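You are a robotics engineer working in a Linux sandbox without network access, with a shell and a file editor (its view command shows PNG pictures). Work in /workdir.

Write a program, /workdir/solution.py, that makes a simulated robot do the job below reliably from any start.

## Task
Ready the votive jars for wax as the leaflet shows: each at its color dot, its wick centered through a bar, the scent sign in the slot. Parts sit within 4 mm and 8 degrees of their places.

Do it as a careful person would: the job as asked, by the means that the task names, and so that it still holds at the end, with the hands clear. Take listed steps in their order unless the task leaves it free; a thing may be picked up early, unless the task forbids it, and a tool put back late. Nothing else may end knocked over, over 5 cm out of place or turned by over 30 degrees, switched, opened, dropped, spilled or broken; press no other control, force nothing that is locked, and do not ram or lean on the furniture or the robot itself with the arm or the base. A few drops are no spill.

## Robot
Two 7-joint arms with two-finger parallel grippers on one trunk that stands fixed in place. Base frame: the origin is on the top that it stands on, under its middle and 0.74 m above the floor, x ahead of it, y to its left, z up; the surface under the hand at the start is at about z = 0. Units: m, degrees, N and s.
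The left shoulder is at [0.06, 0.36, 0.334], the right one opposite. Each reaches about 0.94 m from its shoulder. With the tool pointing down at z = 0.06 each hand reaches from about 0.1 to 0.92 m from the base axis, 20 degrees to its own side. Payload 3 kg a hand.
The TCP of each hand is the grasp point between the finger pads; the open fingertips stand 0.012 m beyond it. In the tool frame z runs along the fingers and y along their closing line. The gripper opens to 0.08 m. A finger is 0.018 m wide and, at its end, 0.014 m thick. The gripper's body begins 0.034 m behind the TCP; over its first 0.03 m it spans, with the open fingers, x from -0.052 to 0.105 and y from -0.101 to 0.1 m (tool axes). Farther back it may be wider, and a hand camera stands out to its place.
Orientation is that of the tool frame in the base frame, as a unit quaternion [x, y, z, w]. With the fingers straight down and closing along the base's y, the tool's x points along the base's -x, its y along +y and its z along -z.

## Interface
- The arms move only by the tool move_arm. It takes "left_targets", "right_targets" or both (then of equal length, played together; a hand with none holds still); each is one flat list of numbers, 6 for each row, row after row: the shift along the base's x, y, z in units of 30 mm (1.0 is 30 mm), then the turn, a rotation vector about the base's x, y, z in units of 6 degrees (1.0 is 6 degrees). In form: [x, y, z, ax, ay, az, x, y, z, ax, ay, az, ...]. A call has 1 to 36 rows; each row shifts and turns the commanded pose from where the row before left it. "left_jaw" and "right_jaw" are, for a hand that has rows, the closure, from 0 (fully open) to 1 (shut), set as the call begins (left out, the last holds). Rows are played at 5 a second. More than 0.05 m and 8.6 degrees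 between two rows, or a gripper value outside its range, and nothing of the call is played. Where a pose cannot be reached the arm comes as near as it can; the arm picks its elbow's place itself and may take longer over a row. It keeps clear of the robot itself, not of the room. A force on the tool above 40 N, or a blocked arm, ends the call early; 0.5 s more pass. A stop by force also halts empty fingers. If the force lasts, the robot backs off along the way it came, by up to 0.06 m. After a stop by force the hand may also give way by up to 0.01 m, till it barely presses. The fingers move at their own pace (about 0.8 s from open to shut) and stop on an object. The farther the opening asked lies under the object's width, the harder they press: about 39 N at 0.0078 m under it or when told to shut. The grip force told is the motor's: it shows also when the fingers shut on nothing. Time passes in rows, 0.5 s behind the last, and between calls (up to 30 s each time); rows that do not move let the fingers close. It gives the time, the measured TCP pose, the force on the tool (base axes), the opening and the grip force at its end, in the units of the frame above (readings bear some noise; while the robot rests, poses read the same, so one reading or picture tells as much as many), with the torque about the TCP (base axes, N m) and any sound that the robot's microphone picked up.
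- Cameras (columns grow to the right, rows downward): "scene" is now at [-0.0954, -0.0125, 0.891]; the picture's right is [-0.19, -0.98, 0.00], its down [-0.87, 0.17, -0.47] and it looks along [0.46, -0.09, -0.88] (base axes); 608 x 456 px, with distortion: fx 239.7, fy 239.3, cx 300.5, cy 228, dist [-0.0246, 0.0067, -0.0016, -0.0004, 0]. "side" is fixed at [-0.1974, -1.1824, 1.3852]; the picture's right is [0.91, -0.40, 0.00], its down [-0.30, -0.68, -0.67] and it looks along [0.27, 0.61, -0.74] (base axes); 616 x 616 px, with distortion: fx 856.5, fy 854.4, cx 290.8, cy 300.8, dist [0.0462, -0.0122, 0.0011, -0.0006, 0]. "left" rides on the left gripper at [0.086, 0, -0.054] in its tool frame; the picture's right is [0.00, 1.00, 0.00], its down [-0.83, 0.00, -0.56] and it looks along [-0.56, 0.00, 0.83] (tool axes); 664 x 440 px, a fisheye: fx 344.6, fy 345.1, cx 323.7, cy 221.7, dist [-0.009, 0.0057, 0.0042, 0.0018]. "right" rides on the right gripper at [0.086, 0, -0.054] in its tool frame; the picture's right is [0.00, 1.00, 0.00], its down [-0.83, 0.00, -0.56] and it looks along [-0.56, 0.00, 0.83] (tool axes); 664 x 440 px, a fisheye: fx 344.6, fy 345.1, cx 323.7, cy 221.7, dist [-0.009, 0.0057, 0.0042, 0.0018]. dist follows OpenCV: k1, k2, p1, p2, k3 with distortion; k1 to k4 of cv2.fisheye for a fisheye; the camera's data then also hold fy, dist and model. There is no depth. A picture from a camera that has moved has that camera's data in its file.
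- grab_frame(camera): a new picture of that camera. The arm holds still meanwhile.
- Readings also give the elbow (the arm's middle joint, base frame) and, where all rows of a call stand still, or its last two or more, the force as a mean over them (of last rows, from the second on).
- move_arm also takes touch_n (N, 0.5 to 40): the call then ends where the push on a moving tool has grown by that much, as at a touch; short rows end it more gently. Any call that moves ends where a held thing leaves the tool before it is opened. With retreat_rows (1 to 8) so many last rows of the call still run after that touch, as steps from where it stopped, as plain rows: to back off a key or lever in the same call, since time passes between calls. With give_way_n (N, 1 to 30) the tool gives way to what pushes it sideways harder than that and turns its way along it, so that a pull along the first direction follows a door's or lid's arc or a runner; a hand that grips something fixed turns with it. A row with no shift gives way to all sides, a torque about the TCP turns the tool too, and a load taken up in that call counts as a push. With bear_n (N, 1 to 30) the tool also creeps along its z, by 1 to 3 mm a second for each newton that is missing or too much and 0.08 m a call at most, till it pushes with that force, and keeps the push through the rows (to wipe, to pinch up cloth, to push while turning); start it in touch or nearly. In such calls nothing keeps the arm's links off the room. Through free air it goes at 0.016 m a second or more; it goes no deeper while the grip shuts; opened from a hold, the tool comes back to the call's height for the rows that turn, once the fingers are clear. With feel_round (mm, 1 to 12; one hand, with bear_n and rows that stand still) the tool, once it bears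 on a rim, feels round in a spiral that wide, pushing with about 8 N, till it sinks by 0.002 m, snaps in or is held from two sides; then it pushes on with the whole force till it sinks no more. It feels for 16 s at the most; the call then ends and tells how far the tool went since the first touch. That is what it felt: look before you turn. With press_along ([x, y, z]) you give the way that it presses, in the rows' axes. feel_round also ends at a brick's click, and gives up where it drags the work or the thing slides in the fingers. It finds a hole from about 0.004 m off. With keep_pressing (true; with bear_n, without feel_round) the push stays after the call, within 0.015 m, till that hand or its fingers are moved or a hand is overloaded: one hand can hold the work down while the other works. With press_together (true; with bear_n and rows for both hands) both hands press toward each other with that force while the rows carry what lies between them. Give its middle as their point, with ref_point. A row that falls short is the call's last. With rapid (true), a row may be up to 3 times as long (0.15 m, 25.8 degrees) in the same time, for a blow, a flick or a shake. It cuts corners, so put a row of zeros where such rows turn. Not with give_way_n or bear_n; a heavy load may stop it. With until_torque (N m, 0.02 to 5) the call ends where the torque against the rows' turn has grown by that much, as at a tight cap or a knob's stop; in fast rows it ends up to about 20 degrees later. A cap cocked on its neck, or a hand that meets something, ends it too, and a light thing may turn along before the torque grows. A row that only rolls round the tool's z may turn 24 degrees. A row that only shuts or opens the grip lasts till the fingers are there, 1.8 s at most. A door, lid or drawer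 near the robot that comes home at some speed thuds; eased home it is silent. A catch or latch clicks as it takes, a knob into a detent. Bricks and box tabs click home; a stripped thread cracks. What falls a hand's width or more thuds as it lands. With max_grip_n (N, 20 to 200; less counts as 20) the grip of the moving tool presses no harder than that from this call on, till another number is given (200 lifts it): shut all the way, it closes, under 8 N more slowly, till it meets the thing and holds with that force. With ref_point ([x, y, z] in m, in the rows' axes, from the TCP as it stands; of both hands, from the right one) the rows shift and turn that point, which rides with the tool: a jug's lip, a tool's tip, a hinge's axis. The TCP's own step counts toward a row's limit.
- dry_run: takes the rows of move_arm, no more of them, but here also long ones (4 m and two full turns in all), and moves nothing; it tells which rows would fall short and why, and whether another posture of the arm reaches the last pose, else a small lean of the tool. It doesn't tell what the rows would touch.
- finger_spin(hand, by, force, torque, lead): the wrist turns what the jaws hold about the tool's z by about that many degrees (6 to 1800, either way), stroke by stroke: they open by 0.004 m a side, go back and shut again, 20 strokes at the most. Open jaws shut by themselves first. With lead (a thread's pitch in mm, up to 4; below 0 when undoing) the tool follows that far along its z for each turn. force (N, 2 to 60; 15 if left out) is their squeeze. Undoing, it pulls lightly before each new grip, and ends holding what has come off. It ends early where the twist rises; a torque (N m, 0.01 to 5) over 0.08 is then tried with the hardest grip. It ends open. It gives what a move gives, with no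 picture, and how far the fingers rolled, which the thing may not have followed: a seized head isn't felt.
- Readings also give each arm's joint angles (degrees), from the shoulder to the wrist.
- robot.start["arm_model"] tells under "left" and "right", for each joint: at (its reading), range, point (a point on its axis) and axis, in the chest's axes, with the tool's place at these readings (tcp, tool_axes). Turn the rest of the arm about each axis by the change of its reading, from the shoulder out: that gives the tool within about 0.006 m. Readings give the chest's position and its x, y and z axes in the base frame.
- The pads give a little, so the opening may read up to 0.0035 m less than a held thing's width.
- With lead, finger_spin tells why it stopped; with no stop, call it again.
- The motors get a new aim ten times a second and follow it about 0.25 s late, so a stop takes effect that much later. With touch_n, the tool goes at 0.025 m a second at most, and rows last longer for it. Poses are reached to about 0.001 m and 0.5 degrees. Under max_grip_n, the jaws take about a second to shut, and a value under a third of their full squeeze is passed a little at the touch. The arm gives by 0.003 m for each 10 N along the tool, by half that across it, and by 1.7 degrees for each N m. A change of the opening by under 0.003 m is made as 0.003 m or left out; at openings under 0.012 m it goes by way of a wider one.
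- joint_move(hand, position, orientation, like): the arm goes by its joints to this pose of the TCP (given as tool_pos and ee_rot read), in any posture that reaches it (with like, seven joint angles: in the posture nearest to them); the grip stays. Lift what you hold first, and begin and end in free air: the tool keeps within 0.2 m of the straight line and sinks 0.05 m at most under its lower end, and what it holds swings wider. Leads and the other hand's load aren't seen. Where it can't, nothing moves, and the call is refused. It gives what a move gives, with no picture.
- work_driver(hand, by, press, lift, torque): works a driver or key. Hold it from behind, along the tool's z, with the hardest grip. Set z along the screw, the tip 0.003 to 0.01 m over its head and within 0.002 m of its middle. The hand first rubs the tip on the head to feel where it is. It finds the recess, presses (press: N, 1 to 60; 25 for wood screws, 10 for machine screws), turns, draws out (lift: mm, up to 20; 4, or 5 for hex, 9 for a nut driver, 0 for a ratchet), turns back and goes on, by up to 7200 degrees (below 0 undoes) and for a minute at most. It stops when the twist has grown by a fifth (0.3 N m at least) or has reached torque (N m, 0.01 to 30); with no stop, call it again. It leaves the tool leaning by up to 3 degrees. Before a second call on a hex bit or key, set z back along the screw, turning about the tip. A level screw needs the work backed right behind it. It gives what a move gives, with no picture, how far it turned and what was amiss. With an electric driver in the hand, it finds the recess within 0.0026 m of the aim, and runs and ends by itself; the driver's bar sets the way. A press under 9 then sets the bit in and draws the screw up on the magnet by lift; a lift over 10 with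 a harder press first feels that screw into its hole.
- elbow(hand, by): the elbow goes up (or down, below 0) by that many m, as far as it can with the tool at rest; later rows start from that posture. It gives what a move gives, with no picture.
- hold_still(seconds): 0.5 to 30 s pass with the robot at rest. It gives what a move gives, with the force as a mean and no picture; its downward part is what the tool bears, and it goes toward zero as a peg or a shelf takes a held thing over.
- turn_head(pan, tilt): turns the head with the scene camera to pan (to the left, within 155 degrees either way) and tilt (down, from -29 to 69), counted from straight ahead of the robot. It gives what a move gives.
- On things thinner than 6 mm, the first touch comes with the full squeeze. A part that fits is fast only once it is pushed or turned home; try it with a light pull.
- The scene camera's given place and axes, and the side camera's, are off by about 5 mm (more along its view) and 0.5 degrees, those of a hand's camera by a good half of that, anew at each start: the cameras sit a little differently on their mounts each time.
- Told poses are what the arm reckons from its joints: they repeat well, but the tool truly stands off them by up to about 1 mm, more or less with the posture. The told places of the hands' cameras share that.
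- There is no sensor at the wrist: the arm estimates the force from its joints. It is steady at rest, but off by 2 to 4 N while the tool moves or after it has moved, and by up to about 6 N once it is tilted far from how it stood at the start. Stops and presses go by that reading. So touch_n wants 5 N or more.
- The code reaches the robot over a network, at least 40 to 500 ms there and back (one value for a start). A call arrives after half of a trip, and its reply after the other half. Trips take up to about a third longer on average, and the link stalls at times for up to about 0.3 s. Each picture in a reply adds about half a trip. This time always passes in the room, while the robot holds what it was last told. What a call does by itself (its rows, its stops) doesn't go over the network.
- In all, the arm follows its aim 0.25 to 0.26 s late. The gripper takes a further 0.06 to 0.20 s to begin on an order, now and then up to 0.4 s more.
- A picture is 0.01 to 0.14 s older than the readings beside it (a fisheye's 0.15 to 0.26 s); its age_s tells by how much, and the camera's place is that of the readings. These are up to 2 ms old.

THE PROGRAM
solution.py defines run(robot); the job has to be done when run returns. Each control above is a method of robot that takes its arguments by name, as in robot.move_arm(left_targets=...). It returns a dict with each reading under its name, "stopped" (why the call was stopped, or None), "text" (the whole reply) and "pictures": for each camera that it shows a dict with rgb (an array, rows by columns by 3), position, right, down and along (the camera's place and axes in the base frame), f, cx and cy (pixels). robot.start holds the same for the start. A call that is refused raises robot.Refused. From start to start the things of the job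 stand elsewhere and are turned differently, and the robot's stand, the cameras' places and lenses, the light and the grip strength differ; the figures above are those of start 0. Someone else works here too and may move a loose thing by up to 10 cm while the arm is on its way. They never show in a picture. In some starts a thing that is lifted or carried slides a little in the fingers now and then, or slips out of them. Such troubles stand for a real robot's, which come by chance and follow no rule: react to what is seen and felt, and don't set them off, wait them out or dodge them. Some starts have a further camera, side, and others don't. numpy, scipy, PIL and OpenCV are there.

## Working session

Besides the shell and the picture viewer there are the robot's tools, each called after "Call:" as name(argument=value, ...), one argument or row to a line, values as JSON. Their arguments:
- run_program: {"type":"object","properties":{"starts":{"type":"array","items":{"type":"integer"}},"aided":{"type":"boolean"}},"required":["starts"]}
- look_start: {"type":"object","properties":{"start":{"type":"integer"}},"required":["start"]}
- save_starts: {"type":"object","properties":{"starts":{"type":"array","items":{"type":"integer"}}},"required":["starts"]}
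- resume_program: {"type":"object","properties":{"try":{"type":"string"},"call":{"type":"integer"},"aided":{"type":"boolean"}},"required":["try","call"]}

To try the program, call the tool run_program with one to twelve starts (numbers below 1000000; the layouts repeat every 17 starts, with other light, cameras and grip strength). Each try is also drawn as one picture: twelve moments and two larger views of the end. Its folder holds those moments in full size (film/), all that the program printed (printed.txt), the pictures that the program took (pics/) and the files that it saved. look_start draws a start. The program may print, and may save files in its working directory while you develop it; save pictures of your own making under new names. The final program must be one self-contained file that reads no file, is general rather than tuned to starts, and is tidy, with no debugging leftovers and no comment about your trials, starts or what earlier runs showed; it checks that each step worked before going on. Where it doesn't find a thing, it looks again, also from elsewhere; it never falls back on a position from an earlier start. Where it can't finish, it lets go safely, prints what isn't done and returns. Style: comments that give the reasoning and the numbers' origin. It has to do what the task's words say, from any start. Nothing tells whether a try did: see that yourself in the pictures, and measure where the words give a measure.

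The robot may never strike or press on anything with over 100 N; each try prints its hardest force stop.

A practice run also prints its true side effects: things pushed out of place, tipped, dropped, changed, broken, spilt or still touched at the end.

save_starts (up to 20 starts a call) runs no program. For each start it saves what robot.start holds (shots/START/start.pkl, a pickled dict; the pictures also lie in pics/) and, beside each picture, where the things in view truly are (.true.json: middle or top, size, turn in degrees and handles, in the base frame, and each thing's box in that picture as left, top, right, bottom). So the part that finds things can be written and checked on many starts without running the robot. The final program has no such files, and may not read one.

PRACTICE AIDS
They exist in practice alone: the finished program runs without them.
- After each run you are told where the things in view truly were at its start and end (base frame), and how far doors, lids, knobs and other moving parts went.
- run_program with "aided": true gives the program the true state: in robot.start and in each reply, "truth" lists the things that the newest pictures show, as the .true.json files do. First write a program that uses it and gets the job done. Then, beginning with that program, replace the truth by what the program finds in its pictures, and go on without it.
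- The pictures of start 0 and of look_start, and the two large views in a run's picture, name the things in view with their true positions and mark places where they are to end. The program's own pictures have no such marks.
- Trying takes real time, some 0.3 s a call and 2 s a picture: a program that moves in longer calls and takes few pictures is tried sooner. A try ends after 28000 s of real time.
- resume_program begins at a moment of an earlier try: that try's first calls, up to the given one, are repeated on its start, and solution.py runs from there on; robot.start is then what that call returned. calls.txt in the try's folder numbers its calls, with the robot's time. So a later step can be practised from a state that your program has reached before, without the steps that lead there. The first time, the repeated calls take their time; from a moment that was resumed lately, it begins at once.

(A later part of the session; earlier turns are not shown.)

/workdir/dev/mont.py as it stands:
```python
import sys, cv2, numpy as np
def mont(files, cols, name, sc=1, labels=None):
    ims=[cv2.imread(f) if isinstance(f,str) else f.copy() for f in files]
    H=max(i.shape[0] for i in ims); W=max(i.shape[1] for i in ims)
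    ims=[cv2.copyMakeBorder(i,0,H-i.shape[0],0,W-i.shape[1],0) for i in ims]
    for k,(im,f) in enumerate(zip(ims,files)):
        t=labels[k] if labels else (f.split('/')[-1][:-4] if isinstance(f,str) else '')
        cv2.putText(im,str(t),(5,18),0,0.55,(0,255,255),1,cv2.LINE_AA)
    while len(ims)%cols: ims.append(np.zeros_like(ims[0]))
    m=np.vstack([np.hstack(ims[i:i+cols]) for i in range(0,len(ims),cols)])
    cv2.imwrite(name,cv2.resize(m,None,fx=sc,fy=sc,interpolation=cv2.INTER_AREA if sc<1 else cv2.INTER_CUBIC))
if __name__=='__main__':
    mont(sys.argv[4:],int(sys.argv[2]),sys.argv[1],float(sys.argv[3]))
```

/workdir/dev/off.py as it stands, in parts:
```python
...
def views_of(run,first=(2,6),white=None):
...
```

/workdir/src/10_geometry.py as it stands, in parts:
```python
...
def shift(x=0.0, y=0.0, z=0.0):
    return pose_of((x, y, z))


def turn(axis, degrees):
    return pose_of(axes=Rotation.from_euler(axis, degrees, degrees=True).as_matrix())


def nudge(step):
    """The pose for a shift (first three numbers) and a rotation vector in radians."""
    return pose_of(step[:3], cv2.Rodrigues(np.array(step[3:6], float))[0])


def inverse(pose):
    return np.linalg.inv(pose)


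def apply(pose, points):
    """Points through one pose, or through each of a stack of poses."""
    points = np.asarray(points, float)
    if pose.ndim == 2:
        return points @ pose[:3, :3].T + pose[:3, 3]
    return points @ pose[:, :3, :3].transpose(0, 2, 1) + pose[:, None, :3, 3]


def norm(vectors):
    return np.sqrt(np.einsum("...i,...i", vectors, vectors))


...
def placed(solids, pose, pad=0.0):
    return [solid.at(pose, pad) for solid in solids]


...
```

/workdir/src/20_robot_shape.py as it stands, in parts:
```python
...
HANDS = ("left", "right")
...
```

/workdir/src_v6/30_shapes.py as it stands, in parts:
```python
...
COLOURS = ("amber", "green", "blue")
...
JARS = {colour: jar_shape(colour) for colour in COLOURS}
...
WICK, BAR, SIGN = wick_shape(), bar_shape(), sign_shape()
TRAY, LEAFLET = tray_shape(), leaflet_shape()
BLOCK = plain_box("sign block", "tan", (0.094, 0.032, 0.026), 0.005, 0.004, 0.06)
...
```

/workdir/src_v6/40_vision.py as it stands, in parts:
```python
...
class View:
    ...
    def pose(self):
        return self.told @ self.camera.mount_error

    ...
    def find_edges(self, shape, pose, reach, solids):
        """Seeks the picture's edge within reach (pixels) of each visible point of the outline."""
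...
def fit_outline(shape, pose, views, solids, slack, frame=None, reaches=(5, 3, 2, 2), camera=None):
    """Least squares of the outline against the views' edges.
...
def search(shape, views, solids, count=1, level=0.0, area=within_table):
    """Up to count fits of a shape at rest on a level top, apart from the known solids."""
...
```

```bash
cd /workdir; sed -n 1,330p src/40_vision.py
```

```text
# ----------------------------------------------------------------------------
# Seeing. A thing is first sought by its colour, then its outline is fitted to edges.
# ----------------------------------------------------------------------------

def camera_pose(picture):
    left, _, right = np.linalg.svd(np.array([picture[k] for k in ("right", "down", "along")]).T)
    return pose_of(picture["position"], left @ right)


def ramp(values, low, high):
    return np.clip((values - low) / (high - low), 0, 1)


def colour_maps(image):
    """How much each pixel looks like each material, in a picture where the tray is white.

    Hues are shares of the brightness, so shade changes little. Measured (red, yellow):
    table (0.10, 0.05), bars (0.07, 0.09), amber (0.20, 0.18), green (-0.26, 0.19),
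    blue (-0.10, -0.28); the table has a third of the tray's brightness.
    """
    total = image.sum(2) + 0.05
    red, yellow = (image[..., 0] - image[..., 1]) / total, (image[..., 1] - image[..., 2]) / total
    warm, bright = red + yellow, total / 3
    maps = {"amber": ramp(warm, 0.22, 0.30) * ramp(yellow, 0.09, 0.13) * ramp(red, 0.11, 0.15),
            "green": ramp(-red, 0.04, 0.10) * ramp(yellow, 0.0, 0.05) * ramp(-warm, -0.14, -0.08),
            "blue": ramp(-yellow, 0.05, 0.13) * ramp(-warm, 0.10, 0.18),
            "tan": (ramp(yellow - 0.6 * red, 0.012, 0.04) * ramp(red, 0.02, 0.045)
                    * ramp(-red, -0.17, -0.13) * ramp(bright, 0.2, 0.35)),
            "cream": ramp(-np.hypot(red, yellow), -0.10, -0.06) * ramp(bright, 0.48, 0.62),
            "dark": (ramp(-np.hypot(red + 0.015, yellow + 0.025), -0.09, -0.05)
                     * ramp(-bright, -0.46, -0.36)),
            "olive": ramp(-red, 0.01, 0.04) * ramp(yellow, 0.11, 0.16) * ramp(warm, 0.03, 0.08)}
    # A thin wick is told from the table's sheen by being lighter than what lies round it.
    # Before the tray, which is as light, it only stands out as a thin line.
    blue, greyish = image[..., 2], ramp(-np.hypot(red, yellow), -0.14, -0.09)
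    around, beside = (cv2.medianBlur(np.clip(blue * 160, 0, 255).astype(np.uint8), width) / 160
                      for width in (61, 15))
    maps["pale"] = greyish * ramp(blue - np.minimum(around, 0.45), 0.08, 0.2)
    maps["thin"] = greyish * ramp(np.abs(blue - beside), 0.04, 0.12) * ramp(blue, 0.3, 0.42)
    maps["dot"] = np.maximum.reduce([maps[colour] for colour in COLOURS])
    return {name: values.astype(np.float32) for name, values in maps.items()}


def sample(image, pixels):
    flat = np.asarray(pixels, np.float32).reshape(-1, 2)
    rows = np.pad(flat, ((0, -len(flat) % 256 or 256), (0, 0))).reshape(-1, 256, 2)
    values = cv2.remap(image, rows, None, cv2.INTER_LINEAR, borderMode=cv2.BORDER_REPLICATE)
    return values.reshape(-1, *image.shape[2:])[:len(flat)].reshape(pixels.shape[:-1]
                                                                    + image.shape[2:])


def silhouette(outline, eyes):
    """Which edge points show from which eye, and their outward directions across the view."""
    rays = outline[:, POINT] - eyes[:, None]
    facing = [(rays * outline[:, face]).sum(2) < 0 for face in (FACE, OTHER_FACE)]
    # An edge that runs toward the eye crowds all its points into a few pixels.
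    crosswise = np.abs((unit(rays) * outline[:, TANGENT]).sum(2)) < 0.95
    eye, edge = np.nonzero((facing[0] != facing[1]) & crosswise)
    outward = unit(np.cross(outline[edge, TANGENT], rays[eye, edge]))
    return eye, edge, outward * np.sign((outward * outline[edge, OUTWARD]).sum(1))[:, None]


class Camera:
    """What is learnt about a hand's camera during the job."""

    def __init__(self):
        self.mount_error = np.eye(4)    # from the told pose to the true one
        self.white = None               # the tray's colour in its pictures


class View:
    """One fisheye picture, with the robot's solids as they stood when it was taken."""

    def __init__(self, picture, camera, screens):
        self.picture, self.camera, self.screens = picture, camera, screens
        self.told = camera_pose(picture)
        self.focal = np.array([picture["f"], picture["fy"]])
        self.centre = np.array([picture["cx"], picture["cy"]])
        self.size = np.array(picture["rgb"].shape[1::-1])
        # The lens as a table from the angle off the axis to the radius in the picture.
        self.angles = np.linspace(0, 1.4, 700)
        self.radii = self.angles * np.polyval([*picture["dist"][::-1], 1], self.angles ** 2)
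        self.grid = np.stack(np.meshgrid(*[np.arange(0, n, 4) for n in self.size]), -1)
        self.free = ~self.covered(screens)
        rgb = picture["rgb"].astype(np.float32)
        if camera.white is None:
            camera.white = self._tray_colour(rgb)
        self.image = cv2.GaussianBlur(rgb / camera.white, (0, 0), 0.7)
        self.maps = colour_maps(self.image)

    def _tray_colour(self, rgb):
        """Tray and leaflet are the lightest things on the table."""
        points = self.on_level(self.grid, 0)
        colours = rgb[::4, ::4][self.free & within_table(points) & (np.abs(points[..., 1]) < 0.45)]
        lightness = colours.min(1)
        return np.median(colours[lightness > 0.9 * np.percentile(lightness, 96)], 0)

    @property
    def pose(self):
        return self.told @ self.camera.mount_error

    def to_pixels(self, local):
        side = np.hypot(local[..., 0], local[..., 1]) + 1e-12
        radius = np.interp(np.arctan2(side, local[..., 2]), self.angles, self.radii)
        return self.centre + self.focal * local[..., :2] * (radius / side)[..., None]

    def to_rays(self, pixels):
        offsets = (pixels - self.centre) / self.focal
        angle = np.interp(norm(offsets), self.radii, self.angles)[..., None]
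        return np.concatenate([unit(offsets) * np.sin(angle), np.cos(angle)], -1)

    def project(self, points):
        return self.to_pixels(apply(inverse(self.pose), points))

    def on_level(self, pixels, z):
        pose = self.pose
        rays = self.to_rays(pixels) @ pose[:3, :3].T
        return pose[:3, 3] + rays * ((z - pose[2, 3]) / np.minimum(rays[..., 2:], -1e-3))

    def inside(self, pixels, margin=4):
        # The picture's corners lie outside the lens's circle.
        return (((pixels > margin) & (pixels < self.size - 1 - margin)).all(-1)
                & (norm((pixels - self.centre) / self.focal) < 1.08))

    def hidden(self, points, solids):
        return hidden_from(self.pose[:3, 3], points, solids)

    def covered(self, solids):
        """Every fourth pixel: whether one of the solids stands before the table there."""
        points = self.on_level(self.grid, 0).reshape(-1, 3)
        return self.hidden(points, solids).reshape(self.grid.shape[:2])

    def find_edges(self, shape, pose, reach, solids):
        """Seeks the picture's edge within reach (pixels) of each visible point of the outline."""
        relative = inverse(self.pose) @ pose
        _, edge, outward = silhouette(shape.outline, inverse(relative)[None, :3, 3])
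        outline = shape.outline[edge]
        pixels = self.to_pixels(apply(relative, outline[:, POINT]))
        own = placed(shape.solids, pose, -0.0006)
        seen = self.inside(pixels) & ~self.hidden(apply(pose, outline[:, POINT]),
                                                  self.screens + solids + own)
        outline, outward, pixels = outline[seen], outward[seen], pixels[seen]
        across = unit(self.to_pixels(apply(relative, outline[:, POINT] + 1e-4 * outward)) - pixels)
        offsets = np.arange(-reach - 3, reach + 3.1, 0.5)
        line = pixels[:, None] + offsets[:, None] * across[:, None]
        sideways = across[:, None, ::-1] * (1.2, -1.2)
        profile = sum(sample(self.image, line + i * sideways) for i in (-1, 0, 1)) / 3
        likeness = sample(self.maps[shape.colour], line)
        # Slope and colour step at each offset within reach, and one more on either side.
        slope = norm(profile[:, 7:-3] - profile[:, 3:-7])
        inner = np.maximum.reduce([likeness[:, i:i - 10] for i in (0, 2, 4)])
        step = (inner - likeness[:, 10:])[:, 1:-1]
        before, here, after = slope[:, :-2], slope[:, 1:-1], slope[:, 2:]
        offsets = offsets[6:-6]
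        # The grain of the pictures makes slopes up to about 0.03.
        merit = ((here >= before) & (here > after) & (here > 0.03)) * here / (here + 0.06)
        merit = merit * np.clip(0.5 + step * (outline[:, INSET, 2:] > 0), 0.25, None)
        best = (merit * np.exp(-(offsets / reach) ** 2)).argmax(1)
        pick = np.arange(len(best)), best
        # A parabola through the steepest sample and its neighbours places the edge between them.
        bend = np.minimum((before - 2 * here + after)[pick], -1e-9)
        offset = offsets[best] + 0.25 * (before - after)[pick] / bend
        found = merit[pick] > 0.05
        rays = self.to_rays(pixels + offset[:, None] * across)
        normals = unit(np.cross(outline[:, TANGENT] @ relative[:3, :3].T, rays))
        normals *= np.sign((normals @ relative[:3, :3] * outward).sum(1))[:, None]
        inner, outer = [sample(self.maps[shape.colour], self.to_pixels(apply(
            relative, outline[:, POINT] + outward * by))) for by in (-outline[:, INSET, 2:], 0.003)]
        return Edges(outline[found, POINT], normals[found], offset[found], len(outline),
                     (inner - outer)[outline[:, INSET, 2] > 0])


class Patches:
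    """Where a view shows a colour, apart from what the robot and the known solids cover."""

    def __init__(self, view, colour, solids):
        self.view, self.likeness = view, view.maps[colour]
        self.free = (view.free & ~view.covered(placed(solids, np.eye(4), 0.002))).astype(np.float32)
        # The blurred rim of a known thing must not pass for a thin one.
        clear = np.pad(cv2.resize(self.free, None, fx=4, fy=4)[1:, 1:] > 0.99, (0, 1))
        self.unclaimed = self.likeness * clear[:view.size[1], :view.size[0]]
        self._grown = {}

    def shows(self, pixels):
        return self.view.inside(pixels) & (sample(self.free, pixels / 4) > 0.9)

    def grown(self, radius):
        if radius not in self._grown:
            disc = cv2.getStructuringElement(cv2.MORPH_ELLIPSE, (2 * radius + 1,) * 2)
            self._grown[radius] = cv2.dilate(self.unclaimed, disc)
        return self._grown[radius]

    def match(self, shape, poses, slack):
        """For each pose, the summed step of colour across the outline, and the points seen.

        With slack, the outline may be off by about that much.
        """
        outline, view = shape.outline[shape.outline[:, INSET, 2] > 0][::3], self.view
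        relative = inverse(view.pose) @ poses
        eyes = -np.einsum("nji,nj->ni", relative[:, :3, :3], relative[:, :3, 3])
        which, edge, outward = silhouette(outline, eyes)
        points = np.einsum("nij,nj->ni", relative[which, :3, :3], outline[edge, POINT])
        points += relative[which, :3, 3]
        outward = np.einsum("nij,nj->ni", relative[which, :3, :3], outward)
        inner = view.to_pixels(points - outward * outline[edge, INSET, 2:])
        outer = view.to_pixels(points + outward * (0.002 + slack))
        grow = round(view.focal[0] * slack / np.median(norm(relative[:, :3, 3])))
        seen = self.shows(outer)
        step = (sample(self.grown(grow), inner) - sample(self.likeness, outer)) * seen
        return np.bincount(which, step, len(poses)), np.bincount(which, seen, len(poses))


# Points of a shape, the planes through the camera in which the picture shows them, how far
# (pixels) from where they were expected, how many were sought, and the steps of colour there.
Edges = collections.namedtuple("Edges", "points normals offsets sought steps")
# A fitted pose, the share of its visible outline that lies on edges, the mean step of
# colour across it, and how many points of it were visible.
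Fit = collections.namedtuple("Fit", "pose sharp colour points")


def within_table(points):
    """The part of the table that the arms can work on."""
    return (points[..., 0] > -0.03) & (points[..., 0] < 0.72) & (np.abs(points[..., 1]) < 0.85)


def fit_outline(shape, pose, views, solids, slack, frame=None, reaches=(5, 3, 2, 2), camera=None):
    """Least squares of the outline against the views' edges.

    slack holds what is expected of the pose's error: three shifts (m) and three turns
    (degrees) in the given frame. With camera, that camera's mount is fitted too.
    """
    frame = shift(*apply(pose, shape.middle)) if frame is None else frame
    # After the pose come the pixels by which blur and glare make the thing look larger all
    # round, and the mount, which is told to about 4 mm and half a degree.
    spread = np.r_[slack[:3], np.radians(slack[3:]), 0.5, [0.004] * 3, np.radians([0.5] * 3)]
    count = 13 if camera else 7
    total = np.zeros(13)
    if camera:
        total[7:] = np.r_[camera.mount_error[:3, 3],
                          Rotation.from_matrix(camera.mount_error[:3, :3]).as_rotvec()]
    for reach in reaches:
        found = [view.find_edges(shape, pose, reach, solids) for view in views]
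        for _ in range(3):
            matrix, vector = np.diag(spread ** -2.0), -total / spread ** 2
            for view, edges in zip(views, found):
                local = apply(inverse(view.pose) @ pose, edges.points)
                normals = edges.normals * (view.focal[0] / norm(local))[:, None]
                misses = (normals * local).sum(1) + total[6]
                to_frame = inverse(frame) @ view.pose
                turned = normals @ to_frame[:3, :3].T
                slopes = np.c_[turned, np.cross(apply(to_frame, local), turned),
                               np.ones(len(local)), -normals, -np.cross(local, normals)]
                slopes[:, 7:] *= view.camera is camera
                # Neighbouring edge points err together, so each counts as good to a pixel.
                weights = 1 / (1 + (misses / (0.3 * reach)) ** 2)
                matrix += slopes.T @ (slopes * weights[:, None])
                vector -= slopes.T @ (misses * weights)
            step = np.linalg.solve(matrix[:count, :count], vector[:count])
            total[:count] += step
            pose = frame @ nudge(step) @ inverse(frame) @ pose
            if camera:
                camera.mount_error = nudge(total[7:])
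    return rate(shape, pose, views, solids)


def rate(shape, pose, views, solids):
    found = [view.find_edges(shape, pose, 2, solids) for view in views]
    sought = sum(edges.sought for edges in found)
    offsets = np.concatenate([edges.offsets for edges in found])
    # Blur and glare may make it look larger or smaller all round, by about half a pixel.
    bias = np.clip(offsets.sum() / (len(offsets) + 1), -0.5, 0.5)
    sharp = (np.abs(offsets - bias) < 1.2).sum() / max(sought, 1)
    steps = np.concatenate([edges.steps for edges in found])
    return Fit(pose, sharp, steps.sum() / max(len(steps), 1), sought)


def colour_scores(shape, poses, patches, slack):
    steps, counts = np.hstack([np.sum([each.match(shape, part, slack) for each in patches], 0)
                               for part in np.array_split(poses, 1 + len(poses) // 3000)])
    # A pose that shows little should not win by a few lucky points.
    return steps / (counts + 3 + 3 * len(patches))


def shaken(shape, poses, slack, random):
    """The poses, each shifted and turned about its middle at random by about slack."""
    steps, result = random.normal(size=(len(poses), 6)) * slack, poses.copy()
    turns = Rotation.from_rotvec(steps[:, 3:], degrees=True).as_matrix()
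    result[:, :3, :3] = turns @ poses[:, :3, :3]
    result[:, :3, 3] += steps[:, :3] + (poses - result)[:, :3, :3] @ shape.middle
    return result


def climb(shape, poses, patches, slack, crowd=150):
    """The best match in colour near the given poses, by ever closer random trials."""
    random = np.random.default_rng(0)
    for scale in (1, 0.6, 0.35, 0.2, 0.1):
        parents = poses[random.integers(len(poses), size=crowd)]
        trials = np.concatenate([poses, shaken(shape, parents, slack * scale, random)])
        scores = colour_scores(shape, trials, patches, min(0.006, max(slack[:3]) * scale / 2))
        poses = trials[np.argsort(-scores)[:6]]
    return poses[0]


def quality(fit):
    """A thing in plain view gets 1.0 to 1.4, an outline laid at random about 0.5."""
    return fit.sharp + fit.colour / 2


def evidence(fit):
    """Grows with the length of outline explained."""
    return fit.points * (quality(fit) - 0.5)


def is_sure(fit):
    """Before the cream tray, glass and wicks make hardly any step of colour.

    The fewer points show, the better they have to fit.
    """
    return fit.points > 3 and max(quality(fit), fit.sharp) > 0.74 + 1 / (fit.points + 1)


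def is_gone(fit):
    """Stray edges meet up to a third of the outline of a thing that isn't there."""
    return fit.sharp < 0.4


def likeliest(expected, other):
    """The expected fit, unless the other one is clearly better and shows about as much."""
```

```bash
cd /workdir; cat > dev/z1.py <<'E'
# mean error per run and hand, from the notes
import re,glob,numpy as np
rows=[]
for f in sorted(glob.glob('/workdir/runs/0[12]*/notes.txt')):
    hand=None; E={'left':[], 'right':[]}; F=[]
    for l in open(f):
        m=re.search(r'\] plan .* (left|right) ',l)
        if m: hand=m.group(1)
        m=re.search(r'err\[([^\]]*)\]',l)
        if not m: continue
        e=np.array([float(x) for x in m.group(1).split()])
        if np.abs(e).max()>6: continue
        if '] found' in l and hand is None: F.append(e)
        elif '] load' in l and hand and 'wick' not in l: E[hand].append(e)
    if F: print(f.split('/')[-2].ljust(14),'found',np.round(np.median(F,0),1),*[f"{h} n{len(v)} {np.round(np.median(v,0),1)}" for h,v in E.items() if v])
E
python3 dev/z1.py; cat dev/c1.py | head -60; grep -h " down " runs/02[3-8]*/notes.txt | grep None | awk -F'None' '{print $2}' | tr -d '[],' | awk '{print int($3)}' | sort -n | uniq -c
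```

```text
014_start0     found [ 0.2 -0.3  1. ]
014_start2     found [-0.9 -1.4  0.9] left n4 [-0.6 -0.8  0.2] right n10 [-0.5 -0.1  1.2]
014_start4     found [-0.1  0.4  0.5] left n14 [0.6 1.1 0.2] right n8 [-0.2  0.6  1.6]
015_start19    found [-0.5 -0.6  0.1] left n4 [-0.8  1.   0.4] right n5 [-0.9 -0.9  0.6]
015_start20    found [-0.4 -0.2  1.3]
016_start0     found [ 0.2 -0.3  1.1] left n6 [ 1.  -0.2  0.1] right n8 [-0.1  0.5  2. ]
016_start1     found [ 0.6 -0.5  0.5] left n4 [-0.9 -0.8  0. ] right n10 [0.4 0.1 1.2]
016_start5     found [-0.6  0.8 -0.7] left n10 [-0.5  1.   0. ] right n8 [-1.3  0.8  0.5]
016_start6     found [-0.4 -0.2  0.8] left n13 [-0.3  0.7  0.4] right n5 [-0.1  0.4  1.2]
016_start7     found [ 0.8 -1.2  1. ] left n10 [ 0.6 -1.3  1.4] right n7 [ 0.5 -1.3  1. ]
016_start8     found [-1.8  0.5  1.1] left n6 [-1.4  0.8  1. ] right n11 [-1.3  0.1  2.2]
017_start11    found [-0.3 -0.3  1.2] left n7 [0.6 1.  0.7] right n8 [-0.6  0.2  1.3]
017_start12    found [1.  0.5 0.2] left n11 [ 0.7  1.  -0.2] right n15 [0.1 1.  0.4]
017_start13    found [ 0.5 -0.2  1.6] left n10 [ 1.2 -0.   0.3] right n10 [-0.2  1.2  1.2]
017_start14    found [-0.4 -0.2  0.4] left n10 [-0.1  0.9  1. ] right n9 [-0.4 -0.2  0.9]
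017_start15    found [-1.1 -0.7  0.8] left n10 [-0.9 -0.2  0.4]
017_start16    found [-0.4 -0.7  0.7] right n17 [-0.5 -0.5  1.6]
017_start6     found [-0.6 -0.1  1. ] left n4 [-0.4  1.   0. ] right n6 [-0.8  0.8  1. ]
017_start9     found [1.2 0.1 1.4] left n11 [ 1.4 -0.5  0.5] right n9 [1.3 1.4 1.1]
021_start13    found [0.5 0.1 1.6] left n12 [1.6 0.2 0.3] right n2 [0.2 0.9 2.4]
021_start15    found [-1.1 -0.8  0.9] left n11 [-1.  -0.3  0.9] right n6 [-1.2  0.1  0.8]
021_start6     found [-0.5 -0.2  0.8] left n10 [-0.4  0.5  1. ] right n4 [0.1 0.6 1.1]
023_start21    found [ 0.1 -1.1  0.8] left n7 [ 1.2 -1.4  0.3] right n8 [ 0.2 -0.2  0.6]
023_start22    found [-0.4 -0.2  0.5] left n10 [-1.  -0.4  0.2] right n6 [-0.2 -1.1  2.8]
023_start23    found [-0.3  0.2  1.3] left n12 [0.2 1.4 0.6] right n2 [-0.6  0.3  2.8]
023_start24    found [-0.9 -0.7  1.2] left n8 [-0.7 -0.3  0.4] right n7 [-0.4  0.2  1.6]
023_start25    found [0.  0.  0.8] left n6 [1.  0.5 0.6] right n8 [-0.2  0.8  1.6]
023_start26    found [-0.1  0.2  0.9] left n10 [ 1.2  0.2 -0.2] right n4 [0.1 0.7 1.1]
023_start27    found [-0.8  0.5 -0.1] left n12 [-0.6  1.2  0.2] right n2 [-1.2  0.  -0.5]
023_start32    found [0.7 0.  0.8] left n12 [1.6 0.8 0.6] right n2 [-0.  -0.4  0.4]
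024_start34    found [ 0.4 -1.6  1.1] right n14 [ 0.8 -0.6  2.1]
024_start35    found [-0.4 -0.3 -0.2] left n7 [0.7 1.  0.4] right n11 [-0.8  0.2  0.8]
024_start36    found [ 0.1 -1.   1.3] left n4 [-0.6 -1.2  0.2] right n10 [ 0.  -0.6  1.8]
024_start37    found [-0.3 -1.3  1.2] left n13 [-1.1 -0.9  0.5] right n4 [-0.6 -0.4  1.2]
024_start45    found [-1.2 -1.1  1. ] left n8 [-1.6 -0.2  0. ] right n6 [-0.4 -0.6  2.6]
024_start46    found [-0.4 -0.8  0.1] left n10 [-0.9 -0.4  0.5] right n4 [ 0.2 -0.4 -0.1]
025_start35    found [-0.5  0.   0.5] right n52 [-0.6  0.2  0.4]
025_start37    found [-0.2 -1.3  1.6] left n53 [-0.5 -1.7 -0.3]
026_start35    found [-0.4  0.   0.2] right n64 [-0.3 -0.1  0.3]
026_start37    found [-0.2 -1.3  1.3] left n54 [-0.7 -2.2 -0.5] right n2 [-0.2 -1.4  1. ]
027_start35    found [-0.5  0.   0.3] right n50 [-0.3  0.2  0.8]
027_start37    found [-0.1 -1.3  1.5] left n52 [-0.5 -2.  -0.3]
028_start48    found [-1.1 -0.9  0.1] left n11 [-0.7 -0.4  1.2] right n4 [-0.6 -0.3  0.7]
028_start50    found [-1.2 -0.6  0.7] left n4 [-0.8  0.6  0.4] right n10 [-1.4  0.5  2.2]
028_start52    found [-1.   0.1  0.3] left n4 [-0.6  0.8  0.6] right n14 [-1.   1.2  1.2]
028_start55    found [-1.3 -0.9  0.9] left n9 [-1.   0.4  0. ] right n6 [-0.8 -0.4  1.1]
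028_start56    found [0.8 0.2 0.3] left n10 [ 1.1 -0.2  0.5] right n10 [0.5 0.7 0.8]
028_start57    found [ 0.1 -0.1  2. ] left n10 [-0.3 -0.7  0.6] right n20 [0.2 0.  2.9]
from vis0 import *
import glob
np.set_printoptions(precision=2,suppress=True,linewidth=200)
crops=[]
for f in sorted(glob.glob('../runs/00[78]*/log.pkl')):
    L=pickle.load(open(f,'rb'))
    for i in (2,6):
        tag,cam,p,r=L[i]; v=V(p)
        g=np.stack(np.meshgrid(np.arange(.15,.5,.01),np.arange(-.4,.4,.01),[0]),-1).reshape(-1,3)
        def col(P):
            uv=v.proj(P).round().astype(int); ok=(uv[:,0]>=0)&(uv[:,0]<664)&(uv[:,1]>=0)&(uv[:,1]<320)
            return v.img[uv[ok,1],uv[ok,0]]
        c=col(g); tab=np.median(c,0); w=np.median(c[c.min(1)>0.9*np.percentile(c.min(1),96)],0)
        out=[f.split('/')[2][4:],cam[0],tab,w,tab/w]
        for nm,z in (('amber',.03),('green',.03),('blue',.03),('wick bar',.014)):
            P=np.array([[*t['centre'][:2],z] for t in r['truth'] if t['name'].startswith(nm)])
            if len(P):
                if nm=='wick bar':
                    y=np.radians([t['yaw'] for t in r['truth'] if t['name'].startswith(nm)]); P=P+0.02*np.c_[np.cos(y),np.sin(y),0*y]
                cc=col(P)
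                if len(cc): out.append(nm[:2]); out.append(np.median(cc,0)/w)
        print(*out)
      1 -5
      5 -4
     32 -3
    204 -2
    775 -1
   1000 0
    135 1
     41 2
     34 3
     31 4
     49 5
     46 6
     21 7
      5 8
      1 12
```

```bash
cd /workdir; sed -n 330,544p src/40_vision.py; cat dev/off.py dev/m1.py
```

```text
    """The expected fit, unless the other one is clearly better and shows about as much."""
    better = quality(other) > quality(expected) + 0.1 and other.points > 0.6 * expected.points
    return other if better else expected


def follow(shape, pose, views, solids, slack):
    """Fits a shape that is expected near a pose."""
    patches = [Patches(view, shape.colour, []) for view in views]
    return likeliest(*(fit_outline(shape, start, views, solids, slack, reaches=(8, 5, 3, 2))
                       for start in (pose, climb(shape, pose[None], patches, slack))))


def fit_held(shape, expected, tool, view, solids):
    """Fits a held thing. Between the pads it can only slide and turn about the closing line."""
    firm = [fit_outline(shape, expected, [view], solids,
                        np.array([5e-4, 0.001, 5e-4, 0.5, 0.5, 0.5]), tool, (reach, 3, 2))
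            for reach in (3, 7)]
    slides = [tool @ turn("y", angle) @ inverse(tool) for angle in (0, -4, 4, -9, 9)]
    slides += [shift(z=-0.004) @ slide for slide in slides[:3]]
    slides += [shift(*x * tool[:3, 0]) for x in (-0.003, 0.003)]
    slid = [fit_outline(shape, slide @ expected, [view], solids,
                        np.array([0.002, 0.001, 0.002, 0.5, 4, 0.5]), tool, reaches=(7, 4, 3, 2))
            for slide in slides]
    # Most of the outline would slide along itself; what runs along the closing line tells.
    telling = copy.copy(shape)
    telling.outline = shape.outline[np.abs(
        shape.outline[:, TANGENT] @ expected[:3, :3].T @ tool[:3, 1]) > 0.7]

    def merit(fit):
        part = rate(telling, fit.pose, [view], solids)
        distance, angle = shape.error(fit.pose, expected)
        return (quality(fit) + part.sharp * part.points / (part.points + 2)
                - 20 * distance - angle / 60)

    firm, best = max(firm, key=merit), max(slid, key=merit)
    if merit(best) > merit(firm) + 0.1: note('held?', firm, round(merit(firm),2), best, round(merit(best),2))
    has_slid = is_sure(best) and best.points >= 15 and merit(best) > merit(firm) + 0.15
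    return best if has_slid else firm


def flat_slack(shape, pose, shift_by, turn_by):
    """The slack of a thing that lies on a level top, whose height the arm tells to 1 mm."""
    stands = shape.is_round and abs(pose[2, 2]) > 0.9
    return np.array([shift_by, shift_by, 0.0007, 0.1, 0.1, 0.01 if stands else turn_by])


def candidates_at_rest(shape, rest, patches, level, area):
    """Poses of a shape in one of its rests, wherever the views show the colour of its spot."""
    spot, places = rest.spot + level * UP, []
    for each in patches:
        view = each.view
        width = 1 + round(view.focal[0] * shape.spot_size / (view.pose[2, 3] - spot[2]))
        small = cv2.morphologyEx(each.unclaimed, cv2.MORPH_TOPHAT, np.ones((width, width)))
        places.append(view.on_level(np.argwhere(small > 0.5)[:, ::-1], spot[2]))
    places, cell = np.vstack(places), max(0.005, shape.spot_size / 10)
    places = np.unique((places[area(places), :2] / cell).round(), axis=0) * cell
    places, votes = np.c_[places, np.full(len(places), spot[2])], 0
    # Most of the views that show a place have to show the colour there.
    for each in patches:
        pixels = each.view.project(places)
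        votes += each.shows(pixels) * (sample(each.grown(4), pixels) - 0.5)
    spun = np.array([turn("z", yaw) @ shift(-spot[0], -spot[1], level) @ rest.pose
                     for yaw in range(0, rest.period or 1, 15)])
    poses = np.repeat(spun[None], (votes > 0).sum(), 0)
    poses[:, :, :2, 3] += places[votes > 0, None, :2]
    return poses.reshape(-1, 4, 4)


def settled(shape, flat, views, solids):
    """The level fit, unless it is poor, the thing touches another, and a leaning fit is better."""
    if (flat.sharp > 0.8 or len(views) < 2
            or clearance(flat.pose[None], shape.solids, solids, 0.01)[0] > 0.006):
        return flat
    about, fits = shift(*apply(flat.pose, shape.middle)), []
    for tilt in [np.eye(4)] + [shift(z=0.002) @ turn(axis, angle)
                               for axis in "xy" for angle in (-10, 10)]:
        fits.append(fit_outline(shape, about @ tilt @ inverse(about) @ flat.pose, views, solids,
                                np.array([0.003] * 3 + [6, 6, 3]), reaches=(8, 5, 3, 2)))
    return likeliest(flat, max(fits, key=quality))


def best_fit_near(shape, poses, rests, scores, patches, solids):
    """Tries each way of lying among the poses, the usual one first, and each end for end."""
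    views, fits = [each.view for each in patches], []
    reach = max(0.004, shape.spot_size / 15)
    for index in range(len(shape.rests)):
        own = np.where(rests == index, scores, -1)
        best = [poses[i] for i in np.argsort(-own)[:12] if own[i] > 0.5 * scores.max()]
        trials = []
        for pose in best[:1] + [pose for pose in best if apart(pose, best[0])[1] > 60][:1]:
            slack = flat_slack(shape, pose, reach, 8)
            trials.append(fit_outline(shape, climb(shape, pose[None], patches, slack, crowd=60),
                                      views, solids, slack))
        if trials:
            fit = max(trials, key=evidence)
            may_lean = shape.grips and quality(fit) > 0.6
            fits.append(settled(shape, fit, views, solids) if may_lean else fit)
    return functools.reduce(likeliest, fits)


def search(shape, views, solids, count=1, level=0.0, area=within_table):
    """Up to count fits of a shape at rest on a level top, apart from the known solids."""
    spots = [Patches(view, shape.spot_colour, solids) for view in views]
    groups = [candidates_at_rest(shape, rest, spots, level, area) for rest in shape.rests]
    rests = np.repeat(np.arange(len(groups)), [len(group) for group in groups])
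    poses, plain, doubtful, scores = np.concatenate(groups), [], [], None
    for _ in range(count + 3):
        if scores is None and len(poses):
            patches = [Patches(view, shape.colour, solids) for view in views]
            scores = colour_scores(shape, poses, patches, max(0.004, shape.spot_size / 20))
            poses, rests, scores = (values[scores > 0.2] for values in (poses, rests, scores))
        if not len(poses):
            break
        # Poses that overlap the best one are rivals for the same patch of colour.
        frames = poses @ shape.solids[0].pose
        best = frames[scores.argmax()]
        near = clearance(poses, shape.solids[:1], placed(shape.solids[:1], poses[scores.argmax()]),
                         0.02) < 0.012
        keep = ~near | (norm((frames - best)[:, :3, 3]) > 0.02)
        fit = best_fit_near(shape, poses[near], rests[near], scores[near], patches, solids)
        poses, rests, scores = poses[keep], rests[keep], scores[keep]
        if quality(fit) > 1:
            # What it covers is spoken for, so the other poses are scored anew.
            plain.append(fit)
            solids, scores = solids + placed(shape.solids, fit.pose), None
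        elif is_sure(fit) and fit.colour > 0.1 and fit.points >= 15:
            doubtful.append(fit)
    # A doubtful fit counts only if it has a place and a colour of its own.
    found = sorted(plain, key=evidence, reverse=True)
    for fit in sorted(doubtful, key=evidence, reverse=True):
        patches = [Patches(view, shape.colour, solids) for view in views]
        if colour_scores(shape, fit.pose[None], patches, 0.002)[0] > 0.2 and all(
                clearance(fit.pose[None], shape.solids, placed(shape.solids, other.pose), 0.01)[0]
                > -0.001 for other in found):
            found.append(fit)
            solids = solids + placed(shape.solids, fit.pose)
    return found[:count]


def candidates_anyhow(shape, patches, solids, centre):
    """Poses, in any attitude near a point, that fill room where the views agree on the colour."""
    cell, random = 0.004, np.random.default_rng(0)
    corner, counts = np.r_[centre[:2] - 0.18, 0.002], np.array([90, 90, 30])
    points, votes = corner + cell * np.indices(counts).reshape(3, -1).T, 0
    for each in patches:
        pixels = each.view.project(points)
        seen = each.shows(pixels) & ~each.view.hidden(points, solids)
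        votes += seen * (2 * sample(each.grown(3), pixels) - 1)
    anchors, votes = points[votes > 1.2], votes.reshape(counts)
    if not len(anchors):
        return np.zeros((0, 4, 4))
    core = np.vstack([apply(solid.pose, solid.samples) for solid in shape.solids])
    core = shape.middle + 0.9 * (core[::max(1, len(core) // 20)] - shape.middle)

    def score(poses):
        cells = ((apply(poses, core) - corner) / cell).round().astype(int)
        within = cells.clip(0, counts - 1)
        return np.where((cells == within).all(2), votes[tuple(within.T)].T, -1).mean(1)

    poses = np.tile(np.eye(4), (60000, 1, 1))
    poses[:, :3, :3] = Rotation.from_quat(random.normal(size=(len(poses), 4))).as_matrix()
    poses[:, :3, 3] = random.choice(anchors, len(poses)) - np.einsum(
        "nij,nj->ni", poses[:, :3, :3], random.choice(core, len(poses)))
    poses = poses[np.argsort(-score(poses))[:400]]
    for scale in (1, 1, 0.6, 0.6, 0.3, 0.3):
        slack = scale * np.array([0.005] * 3 + [10] * 3)
        trials = np.array([poses] + [shaken(shape, poses, slack, random) for _ in range(30)])
        poses = trials[np.argmax([score(each) for each in trials], 0), np.arange(len(poses))]
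    return poses[np.argsort(-score(poses))]


def search_anyhow(shape, views, solids, masks, centre):
    """The best fit, if any, of a shape that has fallen on or against other things near a point.

    Colour is disregarded where one of the masks (solids) shows.
    """
    if shape is WICK:
        shape = copy.copy(shape)
        shape.colour = "thin"
    patches = [Patches(view, shape.colour, masks) for view in views]
    slack, random, fits = np.array([0.003] * 3 + [5] * 3), np.random.default_rng(0), []

    def fitted(pose):
        return fit_outline(shape, pose, views, solids, slack, reaches=(8, 5, 3, 2))

    def touches(pose, play):
        return clearance(pose[None], shape.solids, solids, 0.02)[0] < play

    poses = list(candidates_anyhow(shape, patches, solids, centre))
    while poses and len(fits) < 16:
        first = poses[0]
        if touches(first, 0.008):
            fits.append(fitted(climb(shape, first[None], patches, slack, crowd=60)))
        poses = [pose for pose in poses if np.any(np.greater(shape.error(pose, first), (0.01, 20)))]
    # Colour tells where it is better than which way round, so the edges have the last word.
    flips = [shift(*shape.middle) @ turn(axis, angle) @ shift(*-shape.middle)
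             for axis in "xy" for angle in range(45, 360, 45)]
    for _ in range(3 if fits else 0):
        fits += map(fitted, max(fits, key=evidence).pose @ flips)
        copies = np.array([max(fits, key=evidence).pose] * 16)
        fits += map(fitted, shaken(shape, copies, slack, random))
    fits = [fit for fit in fits if is_sure(fit) and fit.points > 40 and touches(fit.pose, 0.004)]
    return sorted(fits, key=evidence)[-1:]


def sprig_up(pose, views, solids):
    """The sign's outline is the same upside down, but its green sprig is in the upper half."""
    sprig = [(x, 0, z) for x in (-0.005, 0, 0.005) for z in np.arange(0.036, 0.055, 0.003)]

    def greenness(trial):
        points = apply(trial, sprig)
        return sum(sample(view.maps["green"], view.project(points))
                   @ ~view.hidden(points, solids + view.screens) for view in views)

    return max((pose, pose @ shift(z=SIGN_HEIGHT) @ turn("y", 180)), key=greenness)
# offline harness: loads the program's source and turns logs into Views
import glob, pickle, time, sys
exec(''.join(open(f).read() for f in sorted(glob.glob('/workdir/src/*.py'))))
from mont import mont
np.set_printoptions(precision=3,suppress=True,linewidth=200)
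START=pickle.load(open('/workdir/shots/0/start.pkl','rb'))
MODELS={h:ArmModel(START['arm_model'][h],START['chest position']) for h in HANDS}
def tool_of(r,h): return pose_of(r[h+'_tool_pos'],Rotation.from_quat(r[h+'_ee_rot']).as_matrix())
def views_of(run,first=(2,6),white=None):
    L=pickle.load(open(f'/workdir/runs/{run}/log.pkl','rb')); cams={h:Camera() for h in HANDS}; out=[None]*len(L)
    if white is not None:
        for c in cams.values(): c.white=np.array(white,np.float32)
    for i in list(first)+[i for i in range(len(L)) if i not in first]:
        tag,h,p,r=L[i]
        if h not in HANDS: continue
        o=HANDS[1-HANDS.index(h)]
        sc=placed(HAND_BODY[:3]+fingers(r[h+'_opening']),tool_of(r,h),0.002)+MODELS[o].links(r[o+'_joint angles'])+placed(HAND_BODY+fingers(r[o+'_opening']),tool_of(r,o),0.002)+MODELS[h].links(r[h+'_joint angles'])[:7]+placed(MODELS[h].pedestal+MODELS[o].pedestal+HEAD_POST,np.eye(4),0.006)
        v=View(p,cams[h],sc); v.r=r; v.hand=h; v.tag=tag; out[i]=v
    return out,cams
def draw(v,things,solids=(),img=None,sc=1):
    im=cv2.resize(v.picture['rgb'][:,:,::-1].copy(),None,fx=sc,fy=sc,interpolation=cv2.INTER_CUBIC) if img is None else img
    for shape,pose in things:
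        _,e,_=silhouette(shape.outline,(inverse(pose)@v.pose)[None,:3,3]); P=apply(pose,shape.outline[e,POINT])
        hid=v.hidden(P,v.screens+list(solids)+placed(shape.solids,pose,-0.0006))
        for (x,y),h in zip(v.project(P),hid):
            x,y=int(round((x+.5)*sc-.5)),int(round((y+.5)*sc-.5))
            if 0<=x<im.shape[1] and 0<=y<im.shape[0]: cv2.circle(im,(x,y),1 if sc>1 else 0,(255,0,0) if h else (255,0,255),-1)
    return im
def classes(v):
    pal=dict(amber=(0,128,255),green=(0,255,0),blue=(255,0,0),tan=(0,255,255),pale=(255,255,255),dark=(255,0,255))
    im=sum(v.maps[k][...,None]*np.array(c) for k,c in pal.items())
    fr=cv2.resize(v.free.astype(np.float32),None,fx=4,fy=4)[:440,:664,None]
    return np.clip(im*(0.4+0.6*fr)+30*(1-fr),0,255).astype(np.uint8)
import pickle,sys,numpy as np,cv2
run=sys.argv[1]; idx=[int(a) for a in sys.argv[2:]]
L=pickle.load(open(f'/workdir/runs/{run}/log.pkl','rb'))
ims=[]
for i in idx:
    im=np.ascontiguousarray(L[i][2]['rgb']).copy(); cv2.putText(im,str(i),(5,25),0,0.8,(255,0,0),2); ims.append(im)
while len(ims)%2: ims.append(ims[0]*0)
m=np.vstack([np.hstack(ims[k:k+2]) for k in range(0,len(ims),2)])
cv2.imwrite('/workdir/v/m.png',m[:,:,::-1])
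```

```bash
cd /workdir/dev; cat > z2.py <<'E'
# calibration replayed from the logs, against a mount fitted to the true poses
from off import *
import re
KEYS={'tabbed':WICK,'wick bar':BAR,'scent sign':SIGN,'sign block':BLOCK,**{c:JARS[c] for c in COLOURS}}
def true_things(r):
    out=[]
    for t in r['truth']:
        for k,s in KEYS.items():
            if t['name'].startswith(k) and t['tilt']<1.5:
                mid=(0,0,0.007) if s is BAR else s.middle
                out.append((s,shift(*t['centre'])@turn('z',t['yaw'])@shift(*-np.array(mid))))
    return out
def true_mount(views,cam):
    total=np.zeros(7); spread=np.r_[0.5,[0.006]*3,np.radians([0.7]*3)]
    total[1:]=np.r_[cam.mount_error[:3,3],Rotation.from_matrix(cam.mount_error[:3,:3]).as_rotvec()]
    for reach in (6,4,3,2):
        found=[]
        for v in views:
            T=true_things(v.r)
            for s,p in T:
                if s in(WICK,) or norm(p[:3,3]-v.pose[:3,3])>0.4: continue
                found.append((v,p,v.find_edges(s,p,reach,[x for s2,p2 in T if p2 is not p for x in placed(s2.solids,p2)])))
        for _ in range(3):
            M,b=np.diag(spread**-2.),-total/spread**2
            for v,p,e in found:
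                local=apply(inverse(v.pose)@p,e.points); n=e.normals*(v.focal[0]/norm(local))[:,None]
                m=(n*local).sum(1)+total[0]; S=np.c_[np.ones(len(local)),-n,-np.cross(local,n)]
                w=1/(1+(m/(0.3*reach))**2)*np.minimum(1,(norm(local)/0.2)**2)
                M+=S.T@(S*w[:,None]); b-=S.T@(m*w)
            total+=np.linalg.solve(M,b); cam.mount_error=nudge(total[1:])
    return total
def tray_of(run):
    for l in open(f'/workdir/runs/{run}/notes.txt'):
        m=re.search(r'plan green jar .*-> \[ *(\S+) +(\S+) +0.01 ',l)
        if m: return shift(float(m.group(1)),float(m.group(2)))
def vec(m): return np.r_[m[:3,3]*1000,Rotation.from_matrix(m[:3,:3]).as_rotvec(degrees=True)]
if __name__=='__main__':
    np.set_printoptions(precision=2)
    res={}
    for run in sys.argv[1:]:
        L=pickle.load(open(f'/workdir/runs/{run}/log.pkl','rb'))
        first=[[i for i,l in enumerate(L) if l[1]==h][0] for h in HANDS]; del L
        V,cams=views_of(run,first); n=int(re.search(r' p(\d+) ',open(f'/workdir/runs/{run}/notes.txt').readline()).group(1))+1
        for h in HANDS:
            own=[v for v in V[:n] if v.hand==h]
            fit=fit_outline(TRAY,tray_of(run),own,[],np.array([.01,.01,.0003,.05,.05,3]),reaches=(10,7,4,3,2,2),camera=cams[h])
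            a=vec(cams[h].mount_error); allv=[v for v in V if v.hand==h][:40]
            t=true_mount(allv,cams[h]); b=vec(cams[h].mount_error); res[run,h]=(b,t[0])
            print(run,h[0],len(own),len(allv),'cal',a,'diff',a-b,'bias',round(t[0],2),'tray',vec(fit.pose)[:3],flush=True)
        del V
    old=pickle.load(open('z2.pkl','rb')) if glob.glob('z2.pkl') else {}
    pickle.dump({**old,**res},open('z2.pkl','wb'))
E
time python3 z2.py 028_start57 028_start50 028_start48 024_start45 023_start22 023_start23 024_start34 023_start27
```

```text
028_start57 l 7 40 cal [ 0.32 -1.18  0.68 -0.15  0.11  0.18] diff [-0.44  0.41 -0.35  0.02 -0.01  0.03] bias 0.02 tray [349.12  79.18  -0.17]
028_start57 r 8 40 cal [-0.45  0.93  6.45 -0.24  0.15 -0.03] diff [ 0.03  0.58 -1.13  0.03  0.04 -0.  ] bias -0.03 tray [349.39  80.21   0.96]
028_start50 l 8 28 cal [ 1.79  1.17  1.23 -0.28 -0.33 -0.21] diff [ 0.22 -1.16 -0.55 -0.18 -0.    0.01] bias -0.06 tray [348.51 -69.45  -0.19]
028_start50 r 8 40 cal [-0.48  0.03  4.27 -0.23  0.15 -0.14] diff [ 0.28 -1.59 -1.02 -0.34  0.04  0.01] bias 0.01 tray [348.03 -70.23   0.3 ]
028_start48 l 7 40 cal [-0.04 -1.28 -1.22 -0.02  0.15 -0.38] diff [-0.63 -0.2  -0.48 -0.01  0.02  0.06] bias -0.07 tray [298.1  -20.1   -0.41]
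028_start48 r 8 21 cal [ 1.8  -0.99 -1.25 -0.11  0.26  0.44] diff [-0.17 -0.53 -1.3  -0.13  0.06  0.17] bias 0.01 tray [298.56 -20.77   0.34]
024_start45 l 8 38 cal [-2.73 -0.74  5.26  0.08  0.24  0.14] diff [ 0.18 -0.37 -0.22 -0.09 -0.1   0.24] bias 0.02 tray [297.7  -70.59  -0.41]
024_start45 r 8 31 cal [ 0.97 -0.19  8.4  -0.09 -0.23  0.1 ] diff [-0.81 -0.89 -1.94 -0.09  0.06 -0.  ] bias 0.07 tray [298.34 -70.9    0.99]
023_start22 l 7 40 cal [-1.24 -2.93 -5.   -0.04 -0.06 -0.19] diff [-0.32 -1.1  -0.53 -0.15 -0.02  0.08] bias -0.01 tray [348.41 -20.69  -0.24]
023_start22 r 8 23 cal [ 0.8   0.9  -3.59 -0.27 -0.01 -0.03] diff [-0.53  0.2  -1.74 -0.03  0.08  0.04] bias -0.03 tray [349.23 -20.29   1.16]
023_start23 l 8 40 cal [ 3.49 -2.95 -1.2  -0.22  0.02 -0.01] diff [ 0.82  0.34 -0.45  0.06  0.05 -0.07] bias 0.01 tray [349.63  80.8   -0.21]
023_start23 r 8 13 cal [ 1.41  0.76  4.73 -0.16  0.1  -0.11] diff [ 0.01  0.63 -1.12  0.03  0.02  0.04] bias -0.03 tray [348.53  80.23   0.59]
024_start34 l 7 32 cal [-2.12  0.64 -4.22 -0.08  0.22  0.3 ] diff [-0.8   0.61  0.98  0.    0.26  0.04] bias -0.0 tray [ 349.2  -121.47   -0.36]
024_start34 r 8 40 cal [1.31 3.14 5.99 0.29 0.35 0.15] diff [-1.13  0.69 -1.12 -0.    0.1   0.1 ] bias -0.04 tray [ 350.04 -120.96    0.68]
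023_start27 l 8 40 cal [ 4.92  1.48 -2.58  0.01 -0.14  0.12] diff [ 0.81 -1.12  0.06 -0.08 -0.02 -0.07] bias -0.0 tray [348.53 180.89  -0.43]
023_start27 r 8 16 cal [ 0.57 -1.77 -3.9  -0.28 -0.17  0.28] diff [ 0.95 -0.76 -0.77 -0.23 -0.09  0.02] bias -0.02 tray [348.82 179.96   0.38]
real	1m5.611s
user	1m48.993s
sys	0m2.400s
```

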